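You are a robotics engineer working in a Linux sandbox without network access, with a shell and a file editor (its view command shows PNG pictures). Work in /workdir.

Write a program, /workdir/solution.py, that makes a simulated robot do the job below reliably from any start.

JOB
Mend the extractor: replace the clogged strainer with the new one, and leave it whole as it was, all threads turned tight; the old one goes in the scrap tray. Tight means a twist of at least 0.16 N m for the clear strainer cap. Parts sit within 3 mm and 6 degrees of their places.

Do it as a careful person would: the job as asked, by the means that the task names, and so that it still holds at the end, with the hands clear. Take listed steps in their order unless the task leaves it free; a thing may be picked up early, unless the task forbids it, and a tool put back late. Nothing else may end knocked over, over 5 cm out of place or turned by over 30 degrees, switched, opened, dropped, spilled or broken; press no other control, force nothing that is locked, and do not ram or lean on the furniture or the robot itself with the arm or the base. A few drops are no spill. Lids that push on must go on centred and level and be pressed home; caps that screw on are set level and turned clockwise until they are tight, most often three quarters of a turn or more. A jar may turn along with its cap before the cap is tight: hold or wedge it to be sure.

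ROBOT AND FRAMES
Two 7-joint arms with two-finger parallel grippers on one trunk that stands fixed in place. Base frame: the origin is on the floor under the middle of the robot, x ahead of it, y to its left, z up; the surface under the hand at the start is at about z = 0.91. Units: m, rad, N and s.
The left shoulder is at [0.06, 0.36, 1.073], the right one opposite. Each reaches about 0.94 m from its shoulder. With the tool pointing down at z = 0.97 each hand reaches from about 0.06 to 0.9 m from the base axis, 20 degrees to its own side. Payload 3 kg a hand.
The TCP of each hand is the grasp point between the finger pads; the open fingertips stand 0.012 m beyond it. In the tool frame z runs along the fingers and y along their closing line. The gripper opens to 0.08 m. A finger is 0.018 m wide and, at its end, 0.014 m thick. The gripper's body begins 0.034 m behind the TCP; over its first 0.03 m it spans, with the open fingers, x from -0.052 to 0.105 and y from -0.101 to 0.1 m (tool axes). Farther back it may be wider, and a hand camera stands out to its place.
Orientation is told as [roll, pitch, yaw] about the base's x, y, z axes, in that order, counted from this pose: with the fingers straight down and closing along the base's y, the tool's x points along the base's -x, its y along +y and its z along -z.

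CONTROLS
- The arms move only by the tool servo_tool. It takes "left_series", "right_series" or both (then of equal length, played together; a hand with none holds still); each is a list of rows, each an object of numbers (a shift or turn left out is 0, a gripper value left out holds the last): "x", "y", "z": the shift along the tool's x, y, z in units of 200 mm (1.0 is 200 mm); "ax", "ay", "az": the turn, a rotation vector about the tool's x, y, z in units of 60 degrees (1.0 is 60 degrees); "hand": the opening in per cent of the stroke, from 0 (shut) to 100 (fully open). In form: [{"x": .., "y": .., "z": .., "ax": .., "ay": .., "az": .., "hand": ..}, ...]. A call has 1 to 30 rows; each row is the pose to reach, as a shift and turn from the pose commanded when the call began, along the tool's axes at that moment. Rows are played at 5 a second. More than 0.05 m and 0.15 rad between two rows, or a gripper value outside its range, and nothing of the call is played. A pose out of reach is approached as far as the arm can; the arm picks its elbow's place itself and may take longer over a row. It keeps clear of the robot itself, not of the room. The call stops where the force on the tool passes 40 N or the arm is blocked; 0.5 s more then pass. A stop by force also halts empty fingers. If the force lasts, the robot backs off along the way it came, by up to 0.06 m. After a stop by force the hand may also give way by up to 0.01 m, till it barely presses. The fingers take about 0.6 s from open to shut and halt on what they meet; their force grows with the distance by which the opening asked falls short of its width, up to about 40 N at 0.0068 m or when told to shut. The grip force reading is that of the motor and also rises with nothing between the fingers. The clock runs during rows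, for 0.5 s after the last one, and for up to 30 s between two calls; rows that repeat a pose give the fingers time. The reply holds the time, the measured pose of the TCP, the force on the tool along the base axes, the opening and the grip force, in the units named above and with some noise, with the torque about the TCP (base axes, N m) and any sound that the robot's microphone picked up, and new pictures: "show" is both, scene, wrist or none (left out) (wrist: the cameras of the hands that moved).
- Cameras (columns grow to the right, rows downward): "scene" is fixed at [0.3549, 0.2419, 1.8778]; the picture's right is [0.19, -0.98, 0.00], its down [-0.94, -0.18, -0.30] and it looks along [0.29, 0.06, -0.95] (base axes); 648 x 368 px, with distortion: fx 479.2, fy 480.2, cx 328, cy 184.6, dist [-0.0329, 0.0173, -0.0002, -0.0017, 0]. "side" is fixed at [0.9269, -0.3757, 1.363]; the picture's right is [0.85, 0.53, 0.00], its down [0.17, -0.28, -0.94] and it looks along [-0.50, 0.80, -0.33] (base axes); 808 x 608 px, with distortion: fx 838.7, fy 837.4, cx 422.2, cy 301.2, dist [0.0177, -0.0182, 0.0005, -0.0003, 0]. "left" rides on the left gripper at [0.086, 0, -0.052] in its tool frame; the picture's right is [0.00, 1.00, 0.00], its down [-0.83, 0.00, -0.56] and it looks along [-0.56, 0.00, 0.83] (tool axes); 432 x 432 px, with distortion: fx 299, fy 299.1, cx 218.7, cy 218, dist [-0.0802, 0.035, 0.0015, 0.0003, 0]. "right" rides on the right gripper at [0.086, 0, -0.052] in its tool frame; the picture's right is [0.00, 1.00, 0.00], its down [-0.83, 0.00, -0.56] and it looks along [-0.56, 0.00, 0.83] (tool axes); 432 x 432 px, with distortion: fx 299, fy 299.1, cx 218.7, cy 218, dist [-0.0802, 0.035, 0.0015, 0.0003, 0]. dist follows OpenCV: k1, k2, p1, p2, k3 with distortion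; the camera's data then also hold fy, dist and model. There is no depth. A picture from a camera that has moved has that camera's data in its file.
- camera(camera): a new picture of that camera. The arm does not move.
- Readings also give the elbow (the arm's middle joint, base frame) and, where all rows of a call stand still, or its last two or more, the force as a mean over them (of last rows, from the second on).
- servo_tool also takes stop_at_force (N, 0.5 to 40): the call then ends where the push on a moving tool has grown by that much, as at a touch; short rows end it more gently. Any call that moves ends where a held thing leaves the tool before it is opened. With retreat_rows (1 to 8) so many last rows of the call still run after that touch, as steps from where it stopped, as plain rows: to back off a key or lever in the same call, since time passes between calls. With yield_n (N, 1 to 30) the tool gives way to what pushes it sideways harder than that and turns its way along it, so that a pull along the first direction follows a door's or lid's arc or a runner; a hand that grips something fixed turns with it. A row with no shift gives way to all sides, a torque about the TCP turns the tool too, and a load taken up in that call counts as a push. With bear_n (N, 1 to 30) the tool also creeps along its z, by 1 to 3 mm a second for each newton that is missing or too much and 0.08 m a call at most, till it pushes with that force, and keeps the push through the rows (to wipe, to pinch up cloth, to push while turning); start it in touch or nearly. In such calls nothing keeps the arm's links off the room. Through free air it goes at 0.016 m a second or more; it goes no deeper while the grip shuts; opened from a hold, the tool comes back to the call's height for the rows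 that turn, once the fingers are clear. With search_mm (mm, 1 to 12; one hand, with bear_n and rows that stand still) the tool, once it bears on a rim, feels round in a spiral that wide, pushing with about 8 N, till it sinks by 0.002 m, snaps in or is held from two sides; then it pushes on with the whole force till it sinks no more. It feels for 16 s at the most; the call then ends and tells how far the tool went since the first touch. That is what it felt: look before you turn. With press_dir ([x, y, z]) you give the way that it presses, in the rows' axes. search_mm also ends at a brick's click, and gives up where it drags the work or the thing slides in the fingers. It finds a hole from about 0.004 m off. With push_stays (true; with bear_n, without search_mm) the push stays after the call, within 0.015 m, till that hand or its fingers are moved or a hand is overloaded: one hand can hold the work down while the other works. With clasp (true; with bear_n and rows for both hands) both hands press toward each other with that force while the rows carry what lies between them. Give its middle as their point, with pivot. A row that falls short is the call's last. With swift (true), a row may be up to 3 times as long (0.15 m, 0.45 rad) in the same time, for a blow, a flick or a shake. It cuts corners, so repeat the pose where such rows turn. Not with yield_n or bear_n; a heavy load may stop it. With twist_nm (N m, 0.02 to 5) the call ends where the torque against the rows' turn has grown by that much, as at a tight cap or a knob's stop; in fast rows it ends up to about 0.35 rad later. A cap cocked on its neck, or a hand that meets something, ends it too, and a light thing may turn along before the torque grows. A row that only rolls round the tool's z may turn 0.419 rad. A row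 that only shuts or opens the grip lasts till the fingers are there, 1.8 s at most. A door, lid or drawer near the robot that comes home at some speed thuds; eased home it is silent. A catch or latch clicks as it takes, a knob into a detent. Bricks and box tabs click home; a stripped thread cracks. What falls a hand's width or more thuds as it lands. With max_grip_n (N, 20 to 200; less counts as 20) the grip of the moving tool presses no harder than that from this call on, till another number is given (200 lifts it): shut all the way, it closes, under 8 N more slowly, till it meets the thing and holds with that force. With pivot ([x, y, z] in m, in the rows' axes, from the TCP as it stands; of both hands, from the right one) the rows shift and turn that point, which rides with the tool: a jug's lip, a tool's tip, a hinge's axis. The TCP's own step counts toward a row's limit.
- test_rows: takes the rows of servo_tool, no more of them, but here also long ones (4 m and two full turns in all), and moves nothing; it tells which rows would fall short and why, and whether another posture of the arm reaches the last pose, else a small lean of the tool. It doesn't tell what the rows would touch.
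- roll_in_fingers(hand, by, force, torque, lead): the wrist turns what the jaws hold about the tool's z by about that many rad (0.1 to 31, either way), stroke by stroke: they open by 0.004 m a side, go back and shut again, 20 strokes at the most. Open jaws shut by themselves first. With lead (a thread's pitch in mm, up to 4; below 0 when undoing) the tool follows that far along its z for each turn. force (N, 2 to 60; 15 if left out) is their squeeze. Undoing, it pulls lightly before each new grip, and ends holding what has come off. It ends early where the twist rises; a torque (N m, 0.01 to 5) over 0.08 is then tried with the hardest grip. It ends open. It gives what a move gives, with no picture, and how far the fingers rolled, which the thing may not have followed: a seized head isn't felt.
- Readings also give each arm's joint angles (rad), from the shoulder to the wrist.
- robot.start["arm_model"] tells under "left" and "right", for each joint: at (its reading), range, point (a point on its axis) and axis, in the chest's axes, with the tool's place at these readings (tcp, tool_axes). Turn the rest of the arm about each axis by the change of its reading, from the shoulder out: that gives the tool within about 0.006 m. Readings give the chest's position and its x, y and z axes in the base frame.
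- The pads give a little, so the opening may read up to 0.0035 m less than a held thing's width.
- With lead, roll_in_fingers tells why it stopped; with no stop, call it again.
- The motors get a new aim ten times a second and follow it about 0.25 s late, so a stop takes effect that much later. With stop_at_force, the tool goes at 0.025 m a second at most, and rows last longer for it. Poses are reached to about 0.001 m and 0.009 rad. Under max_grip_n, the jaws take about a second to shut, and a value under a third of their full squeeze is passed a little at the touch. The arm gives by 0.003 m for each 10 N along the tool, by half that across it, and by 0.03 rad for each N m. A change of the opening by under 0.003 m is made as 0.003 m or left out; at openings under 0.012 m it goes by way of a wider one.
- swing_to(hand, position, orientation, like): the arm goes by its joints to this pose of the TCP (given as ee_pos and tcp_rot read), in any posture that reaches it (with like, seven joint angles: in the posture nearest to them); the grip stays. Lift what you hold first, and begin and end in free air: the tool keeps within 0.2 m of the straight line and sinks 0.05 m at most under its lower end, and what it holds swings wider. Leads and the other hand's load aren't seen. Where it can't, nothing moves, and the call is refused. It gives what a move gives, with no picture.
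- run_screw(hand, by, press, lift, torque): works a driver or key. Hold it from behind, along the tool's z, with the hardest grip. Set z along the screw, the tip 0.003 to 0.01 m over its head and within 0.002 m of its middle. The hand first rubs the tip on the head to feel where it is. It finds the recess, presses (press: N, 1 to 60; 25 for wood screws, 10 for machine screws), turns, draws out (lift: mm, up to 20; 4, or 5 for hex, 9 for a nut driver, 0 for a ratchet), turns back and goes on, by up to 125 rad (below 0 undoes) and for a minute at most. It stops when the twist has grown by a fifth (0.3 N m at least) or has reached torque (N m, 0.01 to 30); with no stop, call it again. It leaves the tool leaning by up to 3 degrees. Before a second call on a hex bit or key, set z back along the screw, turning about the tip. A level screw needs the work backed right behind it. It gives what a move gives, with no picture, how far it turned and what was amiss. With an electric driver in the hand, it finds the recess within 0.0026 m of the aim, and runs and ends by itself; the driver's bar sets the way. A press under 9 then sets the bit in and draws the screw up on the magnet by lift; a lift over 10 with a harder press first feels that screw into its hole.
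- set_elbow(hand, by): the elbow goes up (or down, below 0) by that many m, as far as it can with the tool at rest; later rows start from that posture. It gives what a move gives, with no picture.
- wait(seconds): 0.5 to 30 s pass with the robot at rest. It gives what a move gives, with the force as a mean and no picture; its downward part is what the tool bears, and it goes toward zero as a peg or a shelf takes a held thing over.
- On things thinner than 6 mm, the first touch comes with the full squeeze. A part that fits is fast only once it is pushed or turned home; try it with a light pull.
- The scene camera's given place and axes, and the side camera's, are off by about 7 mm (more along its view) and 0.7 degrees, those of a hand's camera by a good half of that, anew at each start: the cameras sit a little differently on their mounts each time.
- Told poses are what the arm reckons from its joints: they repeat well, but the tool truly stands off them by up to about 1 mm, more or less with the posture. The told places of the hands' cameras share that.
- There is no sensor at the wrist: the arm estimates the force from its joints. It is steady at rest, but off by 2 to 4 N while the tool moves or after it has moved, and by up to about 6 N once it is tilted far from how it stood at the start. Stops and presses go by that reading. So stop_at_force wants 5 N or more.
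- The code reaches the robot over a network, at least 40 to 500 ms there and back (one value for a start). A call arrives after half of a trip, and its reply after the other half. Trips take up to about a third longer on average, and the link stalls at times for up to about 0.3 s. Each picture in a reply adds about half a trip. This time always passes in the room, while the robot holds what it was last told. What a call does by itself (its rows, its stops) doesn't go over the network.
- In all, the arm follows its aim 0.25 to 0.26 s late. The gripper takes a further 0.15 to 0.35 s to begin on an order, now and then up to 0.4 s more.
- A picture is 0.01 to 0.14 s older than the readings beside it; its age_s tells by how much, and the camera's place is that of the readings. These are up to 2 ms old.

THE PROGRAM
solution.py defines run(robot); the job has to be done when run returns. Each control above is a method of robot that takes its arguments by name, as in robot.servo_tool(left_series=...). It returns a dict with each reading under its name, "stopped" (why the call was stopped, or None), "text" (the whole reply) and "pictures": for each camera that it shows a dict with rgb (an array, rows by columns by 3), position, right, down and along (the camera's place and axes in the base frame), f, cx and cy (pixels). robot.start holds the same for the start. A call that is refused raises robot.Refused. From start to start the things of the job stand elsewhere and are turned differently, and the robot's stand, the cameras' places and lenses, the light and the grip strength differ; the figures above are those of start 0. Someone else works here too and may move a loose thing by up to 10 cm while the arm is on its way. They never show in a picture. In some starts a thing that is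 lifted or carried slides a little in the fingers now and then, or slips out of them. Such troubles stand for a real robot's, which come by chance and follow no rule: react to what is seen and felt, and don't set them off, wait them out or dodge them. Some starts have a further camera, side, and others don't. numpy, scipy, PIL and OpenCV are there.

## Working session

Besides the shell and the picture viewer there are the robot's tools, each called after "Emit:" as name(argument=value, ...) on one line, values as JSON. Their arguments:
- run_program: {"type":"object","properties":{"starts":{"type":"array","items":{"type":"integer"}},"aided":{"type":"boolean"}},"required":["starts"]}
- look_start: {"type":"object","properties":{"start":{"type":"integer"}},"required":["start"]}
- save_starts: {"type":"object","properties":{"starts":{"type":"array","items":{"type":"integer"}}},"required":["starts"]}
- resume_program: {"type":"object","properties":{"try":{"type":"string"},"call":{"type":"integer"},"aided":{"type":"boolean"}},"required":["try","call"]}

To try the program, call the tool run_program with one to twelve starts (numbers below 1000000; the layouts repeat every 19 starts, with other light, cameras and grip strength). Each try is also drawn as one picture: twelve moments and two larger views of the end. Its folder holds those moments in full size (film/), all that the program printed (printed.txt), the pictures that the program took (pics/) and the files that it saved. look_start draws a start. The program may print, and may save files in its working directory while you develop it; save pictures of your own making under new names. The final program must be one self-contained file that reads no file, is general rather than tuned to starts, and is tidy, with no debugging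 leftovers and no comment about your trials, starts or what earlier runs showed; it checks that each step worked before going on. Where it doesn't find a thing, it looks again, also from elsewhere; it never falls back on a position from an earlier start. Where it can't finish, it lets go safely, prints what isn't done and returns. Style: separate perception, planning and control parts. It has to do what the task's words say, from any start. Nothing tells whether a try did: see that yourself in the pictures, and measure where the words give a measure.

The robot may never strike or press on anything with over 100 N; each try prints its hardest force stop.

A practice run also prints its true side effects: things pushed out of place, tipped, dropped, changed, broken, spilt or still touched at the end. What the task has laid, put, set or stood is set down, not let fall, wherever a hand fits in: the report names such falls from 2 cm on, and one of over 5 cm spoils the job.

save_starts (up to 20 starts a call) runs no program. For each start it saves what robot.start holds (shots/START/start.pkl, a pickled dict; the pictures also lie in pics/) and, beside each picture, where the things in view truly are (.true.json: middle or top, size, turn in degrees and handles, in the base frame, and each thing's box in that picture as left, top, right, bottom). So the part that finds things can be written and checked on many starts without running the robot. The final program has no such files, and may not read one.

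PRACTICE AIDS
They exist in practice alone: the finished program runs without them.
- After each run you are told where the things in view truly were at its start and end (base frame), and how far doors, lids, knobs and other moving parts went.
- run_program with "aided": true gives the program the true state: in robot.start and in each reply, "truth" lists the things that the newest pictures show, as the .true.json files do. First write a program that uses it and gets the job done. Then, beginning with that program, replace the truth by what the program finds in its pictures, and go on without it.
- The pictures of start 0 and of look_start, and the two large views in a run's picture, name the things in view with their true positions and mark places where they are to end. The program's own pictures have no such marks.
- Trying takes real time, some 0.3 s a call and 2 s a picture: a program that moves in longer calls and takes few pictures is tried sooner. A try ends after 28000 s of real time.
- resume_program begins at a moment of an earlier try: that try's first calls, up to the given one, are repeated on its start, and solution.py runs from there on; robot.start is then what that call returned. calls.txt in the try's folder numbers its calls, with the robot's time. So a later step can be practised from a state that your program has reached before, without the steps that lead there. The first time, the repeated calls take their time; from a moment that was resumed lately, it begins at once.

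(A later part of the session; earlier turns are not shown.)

```bash
cd /workdir && cat src/p6_posture.py src/p7_arm.py
```

```text
TWIST, BEND = 2, 3           # the joints that turn the upper arm about its length and that bend the elbow
STRAIGHT_BEND = 0.55         # the elbow's angle with the arm all but stretched out
ELBOW_ROOM = 0.19            # from the elbow's middle to the wall; its housing takes up two thirds of that
INWARD_TWIST = 0.65          # from which an elbow at its stop swings away from the wall
SWING_PRICE, MAX_STRAIN = 1.0, 6.0


class Linkage:
    """An arm's joints. The robot follows a way with the least joint motion, so its postures can be foreseen."""

    def __init__(self, model, chest, chest_axes):
        self.zero, (self.lowest, self.highest) = np.array(model["at"]), np.array(model["range"]).T
        self.lowest[BEND] = STRAIGHT_BEND
        self.axes, self.points = unit(model["axis"] @ chest_axes), chest + model["point"] @ chest_axes
        self.tcp, self.tool_axes = chest + model["tcp"] @ chest_axes, (model["tool_axes"] @ chest_axes).T

    def frames(self, joints):
        """The joints' axes and a point on each, and the tool's place and axes."""
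        turn, shift, axes, points = np.eye(3), np.zeros(3), [], []
        turns = Rotation.from_rotvec(self.axes * (joints - self.zero)[:, None]).as_matrix()
        for axis, point, own in zip(self.axes, self.points, turns):
            axes.append(turn @ axis)
            points.append(turn @ point + shift)
            turn, shift = turn @ own, shift + turn @ (point - own @ point)
        return np.array(axes), np.array(points), turn @ self.tcp + shift, turn @ self.tool_axes

    def elbow(self, joints):
        return self.frames(joints)[1][BEND]

    def misfit(self, joints, pose):
        """The shift and turn from the tool to a pose, and those that each joint gives the tool."""
        axes, points, tcp, tool_axes = self.frames(joints)
        return (np.r_[pose.position - tcp, Rotation.from_matrix(pose.axes @ tool_axes.T).as_rotvec()],
                np.hstack([np.cross(axes, tcp - points), axes]).T)

    def nearest(self, joints, pose):
        """The nearest posture that puts the tool at a pose close by. A joint at its stop stays there."""
        free = np.ones(len(joints))
        for _ in range(3):
            misfit, effects = self.misfit(joints, pose)
            wanted = joints + free * np.linalg.lstsq(effects * free, misfit, rcond=0.004)[0].clip(-0.3, 0.3)
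            joints = wanted.clip(self.lowest, self.highest)
            free *= joints == wanted
        return joints

    def follow(self, joints, corners):
        return np.array(list(accumulate(through(corners, 0.04, 0.25), self.nearest, initial=joints)))

    def swings(self, joints, pose):
        """Ever longer series of postures that swing the elbow to either side, with the tool at rest."""
        for side in (1, -1):
            postures = [joints]
            for _ in range(6):
                idle = np.linalg.svd(self.misfit(postures[-1], pose)[1])[2][-1]
                postures.append(self.nearest(postures[-1] + 0.35 * side * np.sign(idle[TWIST] - idle[0]) * idle, pose))
                yield postures[1:]


def strain(scene, linkage, postures):
    """How badly the arm is posed: near the wall, twisted, or bent to its stop with the elbow not turned inward."""
    too_near = max(linkage.elbow(joints)[1] for joints in postures) + ELBOW_ROOM - scene.wall
    cramped = postures[postures[:, BEND] > linkage.highest[BEND] - 0.03]
    return ((max(too_near, 0) / 0.03) ** 2 + (np.abs(postures[:, TWIST]).max() / 0.9) ** 4
            + 5 * np.max(INWARD_TWIST - cramped[:, TWIST], initial=0))


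def sequel(scene, goal):
    """The poses that may follow on a goal: a descent and, on the neck, a clockwise stroke."""
    low = goal.at_level(max(goal.position[2] - 0.075, scene.counter + 0.03))
    on_neck = scene.extractor and np.linalg.norm(goal.position[:2] - scene.extractor.xy) < 0.01
    return [low, replace(low, yaw=STROKE[0])] if on_neck else [low]


def elbow_swing(scene, linkage, joints, start, goal):
    """The strain of the way to a goal, and the postures, if any, to swing through first, raised clear."""
    way = [raised_clear(scene, start), goal, *sequel(scene, goal)]
    joints = linkage.follow(joints, [start, way[0]])[-1]
    options = [(strain(scene, linkage, linkage.follow(joints, way)), [])]
    if options[0][0] > SWING_PRICE:
        options += [(SWING_PRICE + strain(scene, linkage, linkage.follow(postures[-1], way)), postures)
                    for postures in linkage.swings(joints, way[0])]
    return min(options, key=lambda option: option[0])
# ---------------------------------------------------------------------------------------------------------
# Control
# ---------------------------------------------------------------------------------------------------------

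ROWS_PER_CALL = 26


class Setback(Exception):
    """Something went wrong that is worth another try."""
    weight = 1


class Missing(Setback):
    """A whole search has not found a thing."""
    weight = 4


class Bump(Setback):
    """The arm has met something where the way was thought to be free."""
    weight = 2


class OutOfGrasp(Setback):
    """The fingers can't get round a part."""
    weight = 3


class Arm:
    """One arm, moved by poses in the base frame."""

    def __init__(self, robot, side):
        self.robot, self.side = robot, side
        self.readings = robot.start
        self.linkage = Linkage(robot.start["arm_model"][side], np.array(robot.start["chest position"]),
                               np.array(robot.start["chest axes"]))
        self.mount_error = None

    def reading(self, name):
        return np.array(self.readings[f"{self.side}_{name}"], float)

    @property
    def pose(self):
        roll, pitch, yaw = self.reading("tcp_rot")
        return Pose(self.reading("ee_pos"), yaw - 2 * np.pi if yaw > 2.5 else yaw, pitch, roll)

    @property
    def opening(self):
        return float(self.reading("gripper_width"))

    @property
    def twist(self):
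        """The torque against a clockwise turn about the vertical."""
        return float(self.reading("ft_torque")[2])

    def series(self, poses, opening=None):
        """Rows for these poses. A turn is counted on beyond half a circle, so that it keeps its way."""
        here, rows, turn = self.pose, [], np.zeros(3)
        for pose in poses:
            shift = (pose.position - here.position) @ here.axes
            short = Rotation.from_matrix(here.axes.T @ pose.axes).as_rotvec()
            turn = min(short, short - 2 * np.pi * unit(short), key=lambda way: np.linalg.norm(way - turn))
            rows.append(dict(zip(("x", "y", "z", "ax", "ay", "az"), np.r_[shift / 0.2, turn / (np.pi / 3)].tolist())))
            if opening is not None:
                rows[-1]["hand"] = 100 * min(opening / FULL_OPENING, 1.0)
        return {f"{self.side}_series": rows}

    def play(self, poses, opening=None, **options):
        """Plays poses as rows. Gives why the arm stopped early, or None."""
        count = int(np.ceil(len(poses) / ROWS_PER_CALL))
        for rows in np.array_split(np.arange(len(poses)), count):
            if rows[0] and np.linalg.norm(poses[rows[0] - 1].position - self.pose.position) > 0.015:
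                return "the way is out of reach"
            try:
                self.readings = self.robot.servo_tool(**self.series([poses[i] for i in rows], opening), **options)
            except self.robot.Refused as refusal:
                return str(refusal)
            if self.readings["stopped"]:
                return self.readings["stopped"]
        return None

    def move(self, corners, opening=None, **options):
        """Goes through poses in free air."""
        stopped = self.play(through([self.pose, *corners]) + [corners[-1]], opening, **options)
        if stopped:
            raise (Bump if "force" in stopped or "blocked" in stopped else Setback)(f"the arm stopped: {stopped}")

    def settle(self, goal):
        """Takes up what a move to the goal has left over."""
        for _ in range(2):
            if not self.is_at(goal, 0.0003, 0.004):
                self.move([goal])
        if not self.is_at(goal, 0.003, 0.04):
            raise Setback("a pose is out of reach")

    def is_at(self, goal, distance, angle):
        here = self.pose
        return (np.linalg.norm(goal.position - here.position) < distance
                and Rotation.from_matrix(here.axes.T @ goal.axes).magnitude() < angle)

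    def feel_toward(self, goal, force=6):
        """Goes slowly toward the goal. Tells whether something was met on the way."""
        return bool(self.play(between(self.pose, goal, 0.002, 0.02), stop_at_force=force))

    def reaches(self, corners):
        try:
            reply = self.robot.test_rows(**self.series(through([self.pose, *corners], 0.2, 0.6)))
        except self.robot.Refused:
            return False
        return "every row is in reach" in reply["text"]

    def swing_through(self, postures):
        """Goes through postures that are close to one another, so that the tool keeps its place."""
        place = dict(position=self.reading("ee_pos").tolist(), orientation=self.reading("tcp_rot").tolist())
        with suppress(self.robot.Refused):
            for joints in postures:
                self.readings = self.robot.swing_to(hand=self.side, like=joints.tolist(), **place)

    def set_fingers(self, opening, **options):
        self.play([self.pose] * 3, opening, **options)

    def wait(self, seconds):
        self.readings = self.robot.wait(seconds=seconds)

    def look(self):
        picture = self.robot.camera(camera=self.side)["pictures"][self.side]
        return hand_view(picture, self.mount_error, self.pose, self.opening)
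```

```bash
cd /workdir && cat src/p8_hand.py
```

```text
CARRY_GUARD = 12             # N, the push at which a carry stops
THREAD_START = 0.008         # of the cap over its seat, where the thread begins
REGRIP_OPENING = CAP.width + 0.016
REGRIP_LEVEL = TANK_TOP + 0.016    # the lowest at which the open fingers pass over the tank
CLINGING = 0.007             # a part that is so far off the open fingers' middle has followed one of them
STOP_TWIST = 0.35            # N m, the rise that ends a stroke
NIP_TWIST = 0.6              # the reading up to which the cap is then turned on
TIGHT_TWIST = 0.35           # what it has to hold, a good deal more than the 0.16 asked for


class Hand:
    """Moves the gripper through the scene, takes hold of parts, sets them down and turns the cap."""

    def __init__(self, arm, scene):
        self.arm, self.scene = arm, scene
        self.part = self.hold = None
        self.barred = []

    @property
    def load(self):
        return self.hold.placement(self.arm.pose)

    @property
    def holds_straight(self):
        return abs(self.hold.lean) < 0.15 and abs(self.hold.x) < 0.008

    @property
    def on_thread(self):
        return (self.part is CAP and self.scene.off_neck(self.load) < 0.005 and self.load.tilt < 0.12
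                and self.foot_height < NECK_TOP + 0.002)

    @property
    def foot_height(self):
        return self.load.centre[2] - self.part.height / 2 - self.scene.counter

    def points(self, opening=None):
        points = hand_points(opening or self.arm.opening)
        return np.vstack([points, load_points(self.part, self.hold)]) if self.part else points

    def route_to(self, goal, opening=None):
        return route(self.scene, self.arm.pose, goal, self.points(opening))

    def swing_for(self, goal):
        return elbow_swing(self.scene, self.arm.linkage, self.arm.reading("joint angles"), self.arm.pose, goal)

    def reaches(self, goal, *onward):
        return self.arm.reaches(self.route_to(goal) + list(onward)) and self.swing_for(goal)[0] < MAX_STRAIN

    def travel(self, goal, opening=None):
        """Swings the elbow first if it would come near the wall. A load is carried low, and stops at a touch."""
        _, postures = self.swing_for(goal)
        if postures:
            self.rise_clear()
            self.arm.swing_through(postures)
        with self.barring(goal, Bump):
            if self.part:
                self.arm.move(sagged(self.scene, self.route_to(goal), self.points()), stop_at_force=CARRY_GUARD)
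            else:
                self.arm.move(self.route_to(goal, opening), opening)

    def rise_clear(self):
        self.arm.move([raised_clear(self.scene, self.arm.pose)])

    @contextmanager
    def barring(self, goal, failure):
        """Keeps a goal from being chosen again after such a failure."""
        try:
            yield
        except failure:
            self.barred.append(goal)
            raise

    def is_barred(self, pose):
        return any(np.linalg.norm((pose.position - goal.position)[:2]) < 0.04 and pose.turn_from(goal) < 0.6
                   for goal in self.barred)

    def first_reached(self, poses):
        poses = [pose for pose in poses if not self.is_barred(pose)][:14]
        return next((pose for pose in poses if self.reaches(pose.shifted(APPROACH * UP), pose)), None)

    def close_on(self, part, play=0.005):
        opening = self.arm.opening
        self.arm.set_fingers(0.0, max_grip_n=part.grip_force)
        self.arm.set_fingers(0.0)
        if not -0.005 < self.arm.opening - part.width < play:
            self.arm.set_fingers(opening)
            raise Setback(f"the fingers did not close on the {part.name}")

    def grip(self, part, play=0.005):
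        self.close_on(part, play)
        self.part, self.hold = part, Hold.of(self.scene.parts.pop(part), self.arm.pose)

    def release(self):
        """Lets go of a part that rests on something, and rises clear of it."""
        part, placement, level = self.part, self.load, self.arm.pose.position[2]
        self.arm.set_fingers(self.arm.opening + OPENING_PLAY[0])
        self.scene.parts[part] = placement
        self.part = self.hold = None
        if abs(placement.axis[2]) > 0.7 and self.scene.off_neck(placement) > 0.01:
            self.work_free(part)
        self.arm.move([self.arm.pose.at_level(level + 0.055)])

    def drag_on(self, part):
        """Looks how far a standing part is from the middle of the open fingers, along their closing line."""
        sighting, pose = fit_near([self.arm.look()], part, self.scene.parts[part], reach=0.016), self.arm.pose
        return (sighting.placement.centre - pose.position) @ pose.axes[:, 1] if sighting.likely else 0.0

    def work_free(self, part):
        """Frees a part that has followed an opening finger, and sees whether it stays when that finger draws back."""
        pose, drag = self.arm.pose, self.drag_on(part)
        if abs(drag) < CLINGING:
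            return
        placement, shift = self.scene.parts[part], drag * pose.axes[:, 1]
        self.scene.parts[part] = replace(placement, centre=placement.centre + shift)
        for way in islice(cycle(rockings(self.scene, pose, part)), 6):
            self.arm.move([pose])
            self.arm.play(way, stop_at_force=35)
            self.arm.move([pose, pose.shifted(shift)])
            if np.sign(drag) * self.drag_on(part) < CLINGING:
                return
        self.grip(part)
        raise Setback(f"the {part.name} clings to a finger")

    def check_grip(self):
        if self.part and self.arm.opening < self.part.radius:
            part = self.part
            self.scene.lost[part] = self.load.centre
            self.part = self.hold = None
            self.arm.set_fingers(opening_for(part))
            raise Setback(f"the {part.name} has slipped out of the fingers")

    def check_hold(self):
        """Looks whether the part is still in the fingers, and whether it has slid. Gives the view."""
        view, pose = self.arm.look(), self.arm.pose
        sighting = fit_held(view, self.part, pose, self.hold)
        if sighting.score < MIN_HELD_SCORE:
            self.arm.wait(1.0)
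        elif hold_differs(self.part, self.hold, Hold.of(sighting.placement, pose)):
            self.hold = Hold.of(sighting.placement, pose)
        self.check_grip()
        return view

    def lift(self):
        start = self.arm.pose
        if self.arm.feel_toward(start.shifted(0.012 * UP), force=14):
            self.arm.play([self.arm.pose.at_level(start.position[2])])
            raise Setback(f"the {self.part.name} did not come free")
        self.arm.move([start.shifted(APPROACH * UP)], stop_at_force=CARRY_GUARD)
        self.check_grip()

    def lower(self, goal):
        """Brings the load down to where the goal puts it. Gives how far over that place it came to rest."""
        centre, tilt = self.hold.placement(goal).centre, goal.pitch - self.hold.lean
        self.travel(goal.shifted(APPROACH * UP))
        self.check_hold()
        goal = self.hold.pose_for(centre, goal.yaw, tilt)
        self.arm.settle(goal.shifted(APPROACH * UP))
        for _ in range(2):
            self.arm.feel_toward(goal.shifted(-0.012 * UP))
            self.check_grip()
            if self.load.centre[2] - centre[2] < 0.004:
                break
        return self.load.centre[2] - centre[2]

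    def shift(self, part, goal):
        """Carries a part by a makeshift grasp until the tool is over the goal, and lays it down there."""
        self.grip(part, play=FULL_OPENING)
        try:
            self.lift()
            self.travel(goal.shifted(APPROACH * UP))
        finally:
            if self.part:
                self.let_go_below()
                self.scene.lose_track(part)

    def feel_for_opening(self):
        self.arm.play([self.arm.pose] * 5, bear_n=4, search_mm=4)
        self.check_grip()

    def turn_cap(self, angle, turn, **options):
        """Each call starts from where the cap holds the hand, so that the arm doesn't drag the extractor."""
        calls = int(np.ceil(abs(angle) / (turn * ROWS_PER_CALL)))
        for _ in range(calls):
            stopped = self.arm.play(orbit(self.arm.pose, self.load.centre[:2], angle / calls, turn), **options)
            if stopped:
                return stopped
        return None

    def regrip_cap(self, xy, yaw):
        """Opens a little, turns back round the cap and takes it anew, straight and centred."""
        centre = at_height(xy, self.load.centre[2])
        depth = min(CAP.grip_depth, self.foot_height + CAP.height - REGRIP_LEVEL)
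        self.arm.set_fingers(REGRIP_OPENING)
        self.hold = Hold(0.0, CAP.height / 2 - depth, 0.0)
        goal = self.hold.pose_for(centre, yaw)
        self.arm.move([self.arm.pose.at_level(goal.position[2]), goal])
        self.arm.settle(goal)
        self.close_on(CAP)

    def cap_is_free(self):
        """Pulls lightly: the hand follows a free cap, and is held back by one that is on its thread."""
        start = self.arm.pose
        self.arm.play([start.shifted(0.003 * UP)] * 2)
        if self.arm.pose.position[2] - start.position[2] > 0.0022:
            return True
        self.arm.play([self.arm.pose.shifted(-0.003 * UP)])
        return False

    def unscrew(self):
        xy = self.load.centre[:2]
        for _ in range(10):
            if self.cap_is_free():
                return
            self.regrip_cap(xy, STROKE[0])
            if self.turn_cap(STROKE[1] - STROKE[0], 0.11):
                raise Setback("the cap does not turn")
        raise Setback("the cap does not come off")

    def start_thread(self):
        self.turn_cap(STROKE[0] - self.arm.pose.yaw, 0.11, bear_n=5)
        if self.foot_height > CAP_SEAT + THREAD_START + 0.003:
            raise Setback("the cap has not found its thread")

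    def tighten(self):
        for _ in range(14):
            self.regrip_cap(self.scene.extractor.xy, STROKE[1])
            if self.turn_cap(STROKE[0] - STROKE[1], 0.04, twist_nm=STOP_TWIST) and self.nip_up() > TIGHT_TWIST:
                return
        raise Setback("the cap does not get tight")

    def nip_up(self):
        """Turns on in tiny steps and lets go. Gives the twist that the cap held: the reading drifts while the arm
        moves, so only its drop at letting go counts."""
        for _ in range(32):
            self.turn_cap(-0.01, 0.01)
            if self.arm.twist > NIP_TWIST:
                break
        loaded = self.arm.twist
        self.arm.set_fingers(REGRIP_OPENING)
        return loaded - self.arm.twist

    def recover(self):
        """After a setback: notes a loss, and lets go of a cap that may be on its thread."""
        self.arm.wait(1.5)
        with suppress(Setback):
            self.check_grip()
            if self.on_thread:
                self.release()

    def let_go_below(self):
        """Sets the load down on whatever lies under it."""
        self.arm.feel_toward(self.arm.pose.at_level(self.scene.counter))
        self.release()
```

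```bash
cd /workdir && cat src/p9_job.py
```

```text
# ---------------------------------------------------------------------------------------------------------
# The job
# ---------------------------------------------------------------------------------------------------------

class Scout:
    """Takes pictures and keeps the scene up to date."""

    def __init__(self, robot, hand):
        self.robot, self.hand, self.arm, self.scene = robot, hand, hand.arm, hand.scene

    def look_from(self, pose):
        self.hand.travel(pose, None if self.hand.part else FULL_OPENING)
        return self.arm.look()

    def views_from(self, poses):
        return (self.look_from(pose) for pose in poses if self.hand.reaches(pose))

    def look_round(self, target):
        return list(self.views_from(viewpoints_round(self.scene, target)))

    def overviews(self):
        return self.views_from(overview_poses(self.scene))

    def scene_view(self):
        return View(self.robot.camera(camera="scene")["pictures"]["scene"])

    def spot_extractor(self):
        """Finds the extractor roughly, first from afar and then from nearer."""
        views = chain([self.scene_view()], self.views_from(SCOUTING_POSES))
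        found = next(filter(None, (find_extractor(view, self.scene.counter) for view in views)), None)
        if found:
            self.scene.wall = found.xy[1] + WALL_DISTANCE
            view = self.look_from(viewpoint(at_height(found.xy, self.scene.counter + DECK), 0.27, 0.0, 0.15))
            found = find_extractor(view, self.scene.counter)
        if not found:
            raise Setback("the extractor was not found")
        return found.xy

    def survey(self):
        """Calibrates the hand's camera on the closed extractor, and finds the things of the job."""
        scene = self.scene
        neck = self.spot_extractor()
        views = [self.look_from(pose.shifted(at_height(neck, scene.counter))) for pose in CALIBRATION_POSES]
        mount_error, closed = calibrate_mount(views, neck, scene.counter)
        if closed.score < 0.65:
            raise Setback("the cap was not seen well enough")
        self.arm.mount_error = mount_error
        neck, scene.counter = closed.placement.centre[:2], closed.placement.centre[2] - CLOSED.height / 2 - DECK
        scene.extractor, scene.wall = turn_extractor(views, neck, scene.counter), neck[1] + WALL_DISTANCE
        scene.parts = {CAP: scene.on_neck(CAP, CAP_SEAT), OLD: scene.on_neck(OLD, DECK)}
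        scene.lost = {NEW: at_height(neck, scene.counter)}
        views = list(islice(self.overviews(), 2))
        self.locate_tray(*views)
        sightings = chain.from_iterable(search_part([view], NEW, scene, neck, 0.42, upright=True) for view in views)
        clear = next((sighting for sighting in sightings if sighting.score > MIN_CLEAR_SCORE), None)
        if clear:
            scene.note(NEW, clear.placement)
        else:
            self.find(NEW)
        scene.bare = bare_counter(views, neck, scene.counter)

    def locate_tray(self, *views):
        """Finds the tray, in these views if they show it. Gives how far it is from where it was thought to be."""
        views = chain(views, self.overviews())
        found = next(filter(None, (find_tray(view, self.scene.counter) for view in views)), None)
        if not found:
            raise Setback("the scrap tray was not found")
        before, self.scene.tray = self.scene.tray or found, found
        return np.linalg.norm(found.xy - before.xy)

    def locate_extractor(self):
        for view in self.overviews():
            found = find_extractor(view, self.scene.counter)
            if found:
                self.scene.move_extractor(found)
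                flange = self.scene.on_neck(FLANGE, DECK)
                views = self.look_round(flange.centre)
                sighting = fit_near(views, FLANGE, flange, reach=0.024) if views else None
                if sighting and sighting.likely:
                    self.scene.move_extractor(turn_extractor(views, sighting.placement.centre[:2], self.scene.counter))
                    return
        raise Setback("the extractor was not found")

    def check_neck(self, view):
        """Measures the neck's place anew. A held cap hides much of it, so then small changes don't count."""
        sighting = fit_near([view], FLANGE, self.scene.on_neck(FLANGE, DECK))
        if not sighting.likely:
            self.locate_extractor()
            raise Setback("the extractor was not where it had been")
        if self.hand.part is not CAP or self.scene.off_neck(sighting.placement) > 0.0035:
            self.scene.move_extractor(replace(self.scene.extractor, xy=sighting.placement.centre[:2]))

    def confirm(self, part, view):
        """Checks that a part is where it is thought to be. Gives the small shift that was found."""
        expected = self.scene.parts[part]
        sighting = fit_near([view], part, expected)
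        if not sighting.likely:
            self.scene.lose_track(part)
            raise Setback(f"the {part.name} is not where it was")
        self.scene.parts[part] = sighting.placement
        return sighting.placement.centre - expected.centre

    def check_cap_seated(self):
        seated = self.scene.on_neck(CAP, CAP_SEAT)
        views = self.look_round(seated.centre)
        sighting = fit_freely(views, CAP, seated) if views else Sighting(0.0, seated)
        height = sighting.placement.centre[2] - seated.centre[2]
        if not sighting.likely or height > 0.002 or sighting.placement.tilt > 0.1:
            raise Setback("the cap is not down on its seat")

    def inspect(self, part, around):
        """Looks for a part near a place from three sides. Tells whether it is there."""
        for _ in range(2):
            views = self.look_round(at_height(around[:2], self.scene.level(around[:2]) + part.radius))
            sightings = search_part(views, part, self.scene, around, 0.11)
            if not sightings:
                return False
            placement = sightings[0].placement
            if np.linalg.norm(placement.centre[:2] - around[:2]) < 0.05:
                self.scene.note(part, placement)
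                return True
            around = placement.centre
        return False

    def find(self, part):
        """Looks for a part where it was last seen, then wherever an overview suggests it."""
        scene, tried = self.scene, []
        for view in self.overviews():
            extractor = find_extractor(view, scene.counter) if not tried else None
            if extractor and np.linalg.norm(extractor.xy - scene.extractor.xy) > 0.015:
                self.locate_extractor()
            scene.tray = find_tray(view, scene.counter) or scene.tray
            for lead in self.leads(part, view):
                if all(np.linalg.norm(lead[:2] - other[:2]) > 0.04 for other in tried):
                    tried.append(lead)
                    if self.inspect(part, lead):
                        return
        raise Missing(f"the {part.name} was not found")

    def leads(self, part, view):
        yield self.scene.lost[part]
        sightings = search_part([view], part, self.scene, self.scene.extractor.xy - [0, 0.15], 0.42)
        places = (sighting.placement.centre for sighting in sightings)
        yield from islice((place for place in places if self.scene.may_hold_part(place[:2])), 3)


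class Job:
    """The steps of the repair. Each can be begun again after a setback."""

    def __init__(self, robot):
        self.scene, self.arm, self.other_arm = Scene(), Arm(robot, "left"), Arm(robot, "right")
        self.hand = Hand(self.arm, self.scene)
        self.scout = Scout(robot, self.hand)

    def choose_grasp(self, options):
        """The best pose that the arm reaches and its opening, or None."""
        for poses, opening in options:
            goal = self.hand.first_reached(poses)
            if goal:
                return goal, opening
        return None

    def reach_round(self, part, goal, opening):
        """Brings the open fingers round a part, looking on the way whether it is still there."""
        for height in (0.075, APPROACH):
            self.hand.travel(goal.shifted(height * UP), opening)
            goal = goal.shifted(self.scout.confirm(part, self.arm.look()))
        self.arm.settle(goal.shifted(APPROACH * UP))
        expected = self.scene.parts[part]
        with self.hand.barring(goal, Setback):
            if self.arm.feel_toward(goal, force=8):
                self.scene.lose_track(part)
                raise Setback(f"something is in the way at the {part.name}")
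            self.arm.settle(goal)
            shift = self.scout.confirm(part, self.arm.look())
        if np.linalg.norm(shift) > 0.006:
            raise Setback(f"the {part.name} has moved")
        self.scene.parts[part] = expected

    def make_room(self, part):
        """Moves the cap from a part, or takes a part that lies near something in any way and lays it in the open."""
        scene, placement = self.scene, self.scene.parts[part]
        by_cap = part is not CAP and np.linalg.norm(scene.parts[CAP].centre - placement.centre) < 0.14
        grasp = self.choose_grasp(makeshift_grasps(scene, part)) if abs(placement.axis[2]) < 0.25 else None
        goals = clear_poses(scene, part, grasp[0]) if grasp else []
        if goals and not (by_cap and self.choose_grasp(grasps(scene, CAP))):
            self.reach_round(part, *grasp)
            self.hand.shift(part, goals[0])
        elif by_cap:
            self.take(CAP)
            self.set_down([xy for xy in free_spots(scene, CAP) if np.linalg.norm(xy - placement.centre[:2]) > 0.15])
        else:
            scene.lose_track(part)
            raise OutOfGrasp(f"the fingers can't get round the {part.name}")

    def take(self, part):
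        if self.hand.part is part:
            return
        self.put_aside()
        for lost in list(self.scene.lost):
            self.scout.find(lost)
        grasp = self.choose_grasp(grasps(self.scene, part))
        if not grasp:
            self.make_room(part)
            raise Setback(f"room had to be made round the {part.name}")
        self.reach_round(part, *grasp)
        self.hand.grip(part)
        self.scene.taken.append(self.hand.load.axis)
        if self.hand.on_thread:
            self.hand.unscrew()
        self.hand.lift()

    def choose_set_down(self, spots):
        goal = self.hand.first_reached(set_down_poses(self.scene, self.hand.part, self.hand.hold, spots))
        if not goal:
            raise Setback(f"there is no room to set the {self.hand.part.name} down")
        return goal

    def set_down(self, spots):
        """Sets the held part down on one of the spots. Gives a view of it."""
        part = self.hand.part
        if self.hand.lower(self.choose_set_down(spots)) > SLIDE:
            xy, room = self.scene.bare
            self.scene.bare = xy, np.minimum(room, np.linalg.norm(xy - self.hand.load.centre[:2], axis=1) - 0.03)
            raise Setback(f"something is under the {part.name}")
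        self.hand.release()
        self.scene.parts[part] = settled(self.scene, part, self.scene.parts[part])
        view = self.arm.look()
        self.scout.confirm(part, view)
        return view

    def put_aside(self):
        if self.hand.part:
            self.set_down(free_spots(self.scene, self.hand.part))

    def bring_over_neck(self, part, foot, yaw):
        """Takes a part and holds it over the neck. Gives the pose that puts its foot at that height there."""
        self.take(part)
        if self.hand.holds_straight:
            self.hand.travel(self.hand.hold.pose_for(self.scene.on_neck(part, foot + 0.06).centre, yaw))
            self.scout.check_neck(self.hand.check_hold())
        if not self.hand.holds_straight:
            self.put_aside()
            self.scene.lose_track(part)
            raise Setback(f"the {part.name} has to be taken anew")
        return self.hand.hold.pose_for(self.scene.on_neck(part, foot).centre, yaw)

    def take_cap_off(self):
        self.take(CAP)
        self.put_aside()

    def discard_old_strainer(self):
        try:
            self.take(OLD)
        except OutOfGrasp:
            if not self.scene.in_tray(self.scene.lost[OLD][:2]):
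                raise
            del self.scene.lost[OLD]
            return
        for _ in range(3):
            self.hand.travel(self.choose_set_down([self.scene.tray.xy]).shifted(0.044 * UP))
            if self.scout.locate_tray(self.hand.check_hold()) < 0.02:
                break
        self.scout.locate_tray(self.set_down([self.scene.tray.xy]))
        if not self.scene.in_tray(self.scene.parts[OLD].centre[:2]):
            raise Setback("the clogged strainer is not in the tray")

    def insert_new_strainer(self):
        if self.hand.lower(self.bring_over_neck(NEW, DECK, EASY_YAW)) > 0.004:
            self.hand.feel_for_opening()
            self.arm.feel_toward(self.arm.pose.shifted((DECK - 0.005 - self.hand.foot_height) * UP))
        if self.hand.foot_height > DECK + 0.005:
            raise Setback("the new strainer did not go into the neck")
        self.hand.release()
        self.scene.parts[NEW] = self.scene.on_neck(NEW, DECK)
        if np.linalg.norm(self.scout.confirm(NEW, self.arm.look())) > 0.004:
            raise Setback("the new strainer is not seated")

    def screw_cap_on(self):
        if self.hand.lower(self.bring_over_neck(CAP, CAP_SEAT + THREAD_START, STROKE[1])) > 0.004:
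            self.hand.feel_for_opening()
        self.hand.start_thread()
        self.hand.tighten()
        self.hand.release()
        self.scout.check_cap_seated()

    def prepare(self):
        self.other_arm.move([RIGHT_HAND_ASIDE])
        self.scout.survey()

    def withdraw(self):
        if self.hand.part:
            self.hand.let_go_below()
        self.hand.rise_clear()

    def recover(self, setback):
        self.hand.recover()
        if isinstance(setback, Bump) and self.scene.extractor:
            with suppress(Setback):
                self.hand.rise_clear()
                self.scout.locate_extractor()

    def persist(self, step, patience):
        """Tells whether the step could be done."""
        while patience > 0:
            try:
                step()
                return True
            except Setback as setback:
                print(f"Setback: {setback}.")
                patience -= setback.weight
                self.recover(setback)
        return False

    def run(self):
        steps = [("finding the things", self.prepare, 3), ("taking the cap off", self.take_cap_off, 10),
                 ("putting the clogged strainer in the tray", self.discard_old_strainer, 10),
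                 ("putting the new strainer in", self.insert_new_strainer, 12),
                 ("screwing the cap on", self.screw_cap_on, 12)]
        while steps and self.persist(*steps[0][1:]):
            steps.pop(0)
        self.persist(self.put_aside, 3)
        self.persist(self.withdraw, 3)
        print("Not done: " + "; ".join(step[0] for step in steps) + "." if steps else "The extractor is mended.")


def run(robot):
    Job(robot).run()
```

```bash
cd /workdir && cat src/p0_head.py src/p3_scene.py
```

```text
"""Replaces the extractor's clogged strainer with the new one and screws the clear cap back on."""
from contextlib import contextmanager, suppress
from dataclasses import dataclass, field, replace
from itertools import accumulate, chain, combinations, cycle, islice, product

import cv2
import numpy as np
from scipy import ndimage
from scipy.optimize import least_squares
from scipy.spatial.transform import Rotation

# ---------------------------------------------------------------------------------------------------------
# Sizes (m) and geometry
# ---------------------------------------------------------------------------------------------------------

COUNTER_HEIGHT = 0.91
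DECK = 0.075                 # over the counter: the extractor's top, on which the strainer stands
CAP_SEAT = 0.085             # the rim of the tight cap
NECK_TOP = 0.101
TANK_TOP = 0.108
TRAY_FLOOR = 0.004
TRAY_RIM = 0.025
TRAY_HALF = np.array([0.055, 0.045])
BODY_MIDDLE, BODY_HALF = 0.043, np.array([0.085, 0.060])      # from the neck's axis toward the tank
TANK_MIDDLE, TANK_HALF = 0.083, np.array([0.037, 0.051])
WALL_DISTANCE = 0.168        # from the neck's axis: the extractor's far end and a little more
THREAD_LEAD = 0.004 / (2 * np.pi)
UP = np.array([0.0, 0.0, 1.0])


def unit(vectors):
    return vectors / np.maximum(np.linalg.norm(vectors, axis=-1, keepdims=True), 1e-12)


def lattice(*ranges):
    return np.stack(np.meshgrid(*ranges, indexing="ij"), -1).reshape(-1, len(ranges))


def span(half, step):
    count = int(round(half / step))
    return np.arange(-count, count + 1) * step


def at_height(xy, height):
    return np.concatenate([xy, np.broadcast_to(np.asarray(height)[..., None], xy.shape[:-1] + (1,))], -1)


def heading(angle):
    return np.stack([np.cos(angle), np.sin(angle), np.zeros_like(angle)], -1)


def angle_between(a, b):
    return float(np.arccos(np.clip(a @ b, -1, 1)))


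def wrapped(angle):
    return (angle + np.pi) % (2 * np.pi) - np.pi


@dataclass
class Footprint:
    """Where a flat-bottomed thing stands on the counter, and how it is turned."""
    xy: np.ndarray
    yaw: float

    def to_base(self, local):
        c, s = np.cos(self.yaw), np.sin(self.yaw)
        return self.xy + np.asarray(local) @ np.array([[c, s], [-s, c]])

    def to_local(self, xy):
        c, s = np.cos(self.yaw), np.sin(self.yaw)
        return (xy - self.xy) @ np.array([[c, -s], [s, c]])


@dataclass
class Placement:
    """A round part's middle and the direction from its foot to its top."""
    centre: np.ndarray
    axis: np.ndarray

    @property
    def tilt(self):
        return angle_between(self.axis, UP)

    @property
    def azimuth(self):
        return np.arctan2(self.axis[1], self.axis[0])


@dataclass
class Pose:
    """The tool's place and orientation. At zero angles the fingers point down."""
    position: np.ndarray
    yaw: float = 0.0
    pitch: float = 0.0
    roll: float = 0.0

    @property
    def axes(self):
        return Rotation.from_euler("xyz", [self.roll, self.pitch, self.yaw]).as_matrix() * [-1, 1, -1]

    def shifted(self, shift):
        return replace(self, position=self.position + shift)

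    def at_level(self, height):
        return self.shifted((height - self.position[2]) * UP)

    def to_base(self, points):
        return self.position + points @ self.axes.T

    def turn_from(self, other):
        return abs(self.yaw - other.yaw) + abs(self.pitch - other.pitch)

    def toward(self, goal, share):
        return Pose(*(mine + share * (other - mine) for mine, other in zip(vars(self).values(), vars(goal).values())))


@dataclass
class Hold:
    """A part's middle between the fingers, and how far its top leans toward the camera, in the tool's frame."""
    x: float
    z: float
    lean: float

    def placement(self, pose):
        return Placement(pose.to_base([self.x, 0, self.z]), pose.axes @ [np.sin(self.lean), 0, -np.cos(self.lean)])

    def pose_for(self, centre, yaw, tilt=0.0):
        """The tool's pose that puts the part's middle there, with its top tilted toward the yaw's heading."""
        pose = Pose(np.zeros(3), yaw, wrapped(self.lean + tilt))
        return pose.shifted(centre - self.placement(pose).centre)

    @staticmethod
    def of(placement, pose):
        centre, axis = (placement.centre - pose.position) @ pose.axes, placement.axis @ pose.axes
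        return Hold(centre[0], centre[2], np.arctan2(axis[0], -axis[2]))


@dataclass
class Scene:
    """What is known of the workplace."""
    counter: float = COUNTER_HEIGHT
    wall: float = np.inf             # the y that nothing may pass, left of the extractor
    extractor: Footprint = None      # origin on the neck's axis, x toward the tank
    tray: Footprint = None
    parts: dict = field(default_factory=dict)           # placements of the parts whose place is known
    lost: dict = field(default_factory=dict)            # where the parts that are being sought were last seen
    taken: list = field(default_factory=list)           # the axes of parts as they were picked up
    bare: tuple = None               # bare points of the counter, and the bare radius round each

    def on_neck(self, part, foot):
        """A part upright on the neck's axis, with its foot that high over the counter."""
        return Placement(at_height(self.extractor.xy, self.counter + foot + part.height / 2), UP)

    def level(self, xy):
        """The height on which a thing would rest there."""
        local = self.extractor.to_local(xy)
        height = DECK * (np.abs(local - [BODY_MIDDLE, 0]) < BODY_HALF).all(-1)
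        height = np.where((np.abs(local - [TANK_MIDDLE, 0]) < TANK_HALF).all(-1), TANK_TOP, height)
        return self.counter + np.where(self.in_tray(xy), TRAY_FLOOR, height)

    def in_tray(self, xy):
        return (np.abs(self.tray.to_local(xy)) < TRAY_HALF).all(-1)

    def may_hold_part(self, xy):
        """Whether a part may have come to rest there: by the things of the job, or where the counter was bare."""
        if not self.bare or min(np.linalg.norm(xy - thing.xy) for thing in (self.extractor, self.tray)) < 0.18:
            return True
        points, room = self.bare
        return (room - np.linalg.norm(points - xy, axis=1)).max() > 0.02

    def off_neck(self, placement):
        return np.linalg.norm(placement.centre[:2] - self.extractor.xy)

    def lose_track(self, part):
        self.lost[part] = self.parts.pop(part).centre

    def note(self, part, placement):
        self.lost.pop(part, None)
        self.parts[part] = placement

    def move_extractor(self, footprint):
        """Takes a new place for the extractor, and for the parts in or on its neck."""
        for part, placement in self.parts.items():
            if self.off_neck(placement) < 0.01:
                self.parts[part] = replace(placement, centre=at_height(footprint.xy, placement.centre[2]))
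        self.extractor = footprint
MIN_EXTRACTOR_SCORE = 0.5
MIN_TRAY_SCORE = 0.6


def channels(view):
    return cv2.split(cv2.GaussianBlur(view.rgb.astype(np.float32), (0, 0), 1.0))


def without_cast(view):
    """The channels balanced on what fills most of the picture, which is grey."""
    colours = np.array(channels(view)) + 3
    cast = np.median((colours / colours[1])[:, ::4, ::4], axis=(1, 2))
    return colours / cast.clip(0.84, 1.17)[:, None, None]


def teal_mask(view):
    red, green, blue = without_cast(view)
    return ((green + blue > 2.6 * red + 10) & (blue > 0.85 * green) & (blue < 1.55 * green)).astype(np.float32)


def red_mask(view):
    red, green, blue = channels(view)
    return ((red > 1.75 * green + 5) & (red > 1.75 * blue + 5)).astype(np.float32)


def rectangle_border(half, step):
    along, across = span(half[0], step), span(half[1], step)
    return np.vstack([lattice(along, [-half[1], half[1]]), lattice([-half[0], half[0]], across)])


def extractor_pattern():
    """Groups of points that are teal (+) or not (-); of a point at several heights one must be not."""
    deck = lattice(np.arange(-0.036, 0.041, 0.0126), span(0.054, 0.012))
    deck = deck[np.linalg.norm(deck, axis=1) > 0.031]
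    flange = 0.021 * heading(np.arange(0, 6.2, 0.4))[:, :2]
    lid = lattice(span(0.028, 0.028), span(0.042, 0.021)) + [TANK_MIDDLE, 0]
    around = rectangle_border(BODY_HALF + 0.006, 0.015) + [BODY_MIDDLE, 0]
    beside_tank = lattice(TANK_MIDDLE + span(0.03, 0.01), [-0.058, 0.058])
    return ((1.0, deck, [DECK]), (0.4, beside_tank, [DECK - 0.006]), (-0.35, flange, [DECK + 0.008]),
            (-0.3, lid, [TANK_TOP]), (-0.6, around, [0.005, DECK]))


def tray_pattern():
    rim = np.vstack([rectangle_border(TRAY_HALF - 0.005, 0.012), lattice(span(0.03, 0.03), span(0.025, 0.025))])
    return (1.0, rim, [TRAY_RIM]), (-1.0, rectangle_border(TRAY_HALF + 0.004, 0.012), [0.0, TRAY_RIM])


def match_pattern(view, mask, pattern, poses, counter):
    """Scores rows of x, y, yaw by how well the pattern's points agree with the mask."""
    score = np.zeros(len(poses))
    c, s = np.cos(poses[:, 2:]), np.sin(poses[:, 2:])
    for weight, points, heights in pattern:
        xy = np.stack([poses[:, :1] + c * points[:, 0] - s * points[:, 1],
                       poses[:, 1:2] + s * points[:, 0] + c * points[:, 1]], -1)
        values = []
        for height in heights:
            pixels = view.project(at_height(xy, counter + height))
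            values.append(np.where(view.shows(pixels), sample(mask, pixels), 0.5))
        score += weight * np.min(values, 0).mean(1)
    return score


def find_footprint(view, mask, pattern, counter, height, turn):
    """The best match of a pattern near the mask's biggest patches: (score, Footprint or None)."""
    _, _, stats, middles = cv2.connectedComponentsWithStats(
        cv2.morphologyEx(mask.astype(np.uint8), cv2.MORPH_CLOSE, np.ones((7, 7))))
    mask = cv2.GaussianBlur(mask, (0, 0), 1.5)
    best = (0.0, None)
    for label in 1 + np.argsort(-stats[1:, cv2.CC_STAT_AREA])[:3]:
        middle = view.on_level(middles[label], counter + height)[0]
        area = stats[label, cv2.CC_STAT_AREA] * (np.linalg.norm(middle - view.position) / view.focal[0]) ** 2
        if not 0.0015 < area < 0.06 or middle[0] < 0.1 or np.linalg.norm(middle[:2]) > 1.3:
            continue
        poses = lattice(span(0.08, 0.01), span(0.08, 0.01), np.arange(0, turn, 0.2)) + [*middle[:2], 0]
        for step in (0.004, 0.0015, None):
            scores = match_pattern(view, mask, pattern, poses, counter)
            pose = poses[scores.argmax()]
            if step:
                poses = pose + lattice(span(3 * step, step), span(3 * step, step), span(54 * step, 18 * step))
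        if scores.max() > best[0]:
            best = (scores.max(), Footprint(pose[:2], pose[2]))
    return best


def find_extractor(view, counter):
    """The extractor's footprint, or None. One view may mistake the side on which the tank stands."""
    score, found = find_footprint(view, teal_mask(view), extractor_pattern(), counter, 0.055, 2 * np.pi)
    return found if score > MIN_EXTRACTOR_SCORE else None


def turn_extractor(views, neck, counter):
    """The footprint round a known neck that agrees best with all the views."""
    poses = lattice(neck[:1], neck[1:], np.arange(0, 2 * np.pi, 0.01))
    scores = sum(match_pattern(view, cv2.GaussianBlur(teal_mask(view), (0, 0), 3), extractor_pattern(), poses, counter)
                 for view in views)
    return Footprint(neck, poses[scores.argmax(), 2])


def find_tray(view, counter):
    score, found = find_footprint(view, red_mask(view), tray_pattern(), counter, 0.015, np.pi)
    return found if score > MIN_TRAY_SCORE else None


def counter_mask(view):
    """The biggest smooth grey patch in the picture."""
    gx, gy = gradients(view, 2.0)
    red, green, blue = (np.log(channel + 5) for channel in channels(view))
    grey = (np.abs(red - green - 0.05) < 0.2) & (np.abs(green - blue - 0.04) < 0.2)
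    smooth = (grey & ((gx * gx + gy * gy).sum(-1) < 0.085 ** 2)).astype(np.uint8)
    count, labels, stats, _ = cv2.connectedComponentsWithStats(cv2.erode(smooth, np.ones((5, 5))), connectivity=4)
    if count < 2:
        return smooth
    patch = labels == 1 + stats[1:, cv2.CC_STAT_AREA].argmax()
    return cv2.dilate(patch.astype(np.uint8), np.ones((5, 5)))


def bare_counter(views, around, counter):
    """Points of the counter that the overviews show bare, and the bare radius round each."""
    step = 0.004
    offsets = span(0.45, step)
    points = at_height(lattice(offsets, offsets) + around, counter)
    bare = np.zeros(len(points), bool)
    for view in views:
        pixels = view.project(points)
        bare |= view.shows(pixels) & (sample(counter_mask(view).astype(np.float32), pixels) > 0.5)
    specks, _ = ndimage.label(~bare.reshape(len(offsets), -1))
    bare = (np.bincount(specks.ravel()) < 8)[specks] | (specks == 0)
    room = ndimage.distance_transform_edt(bare).ravel() * step
    return points[room > 0, :2], room[room > 0]
```

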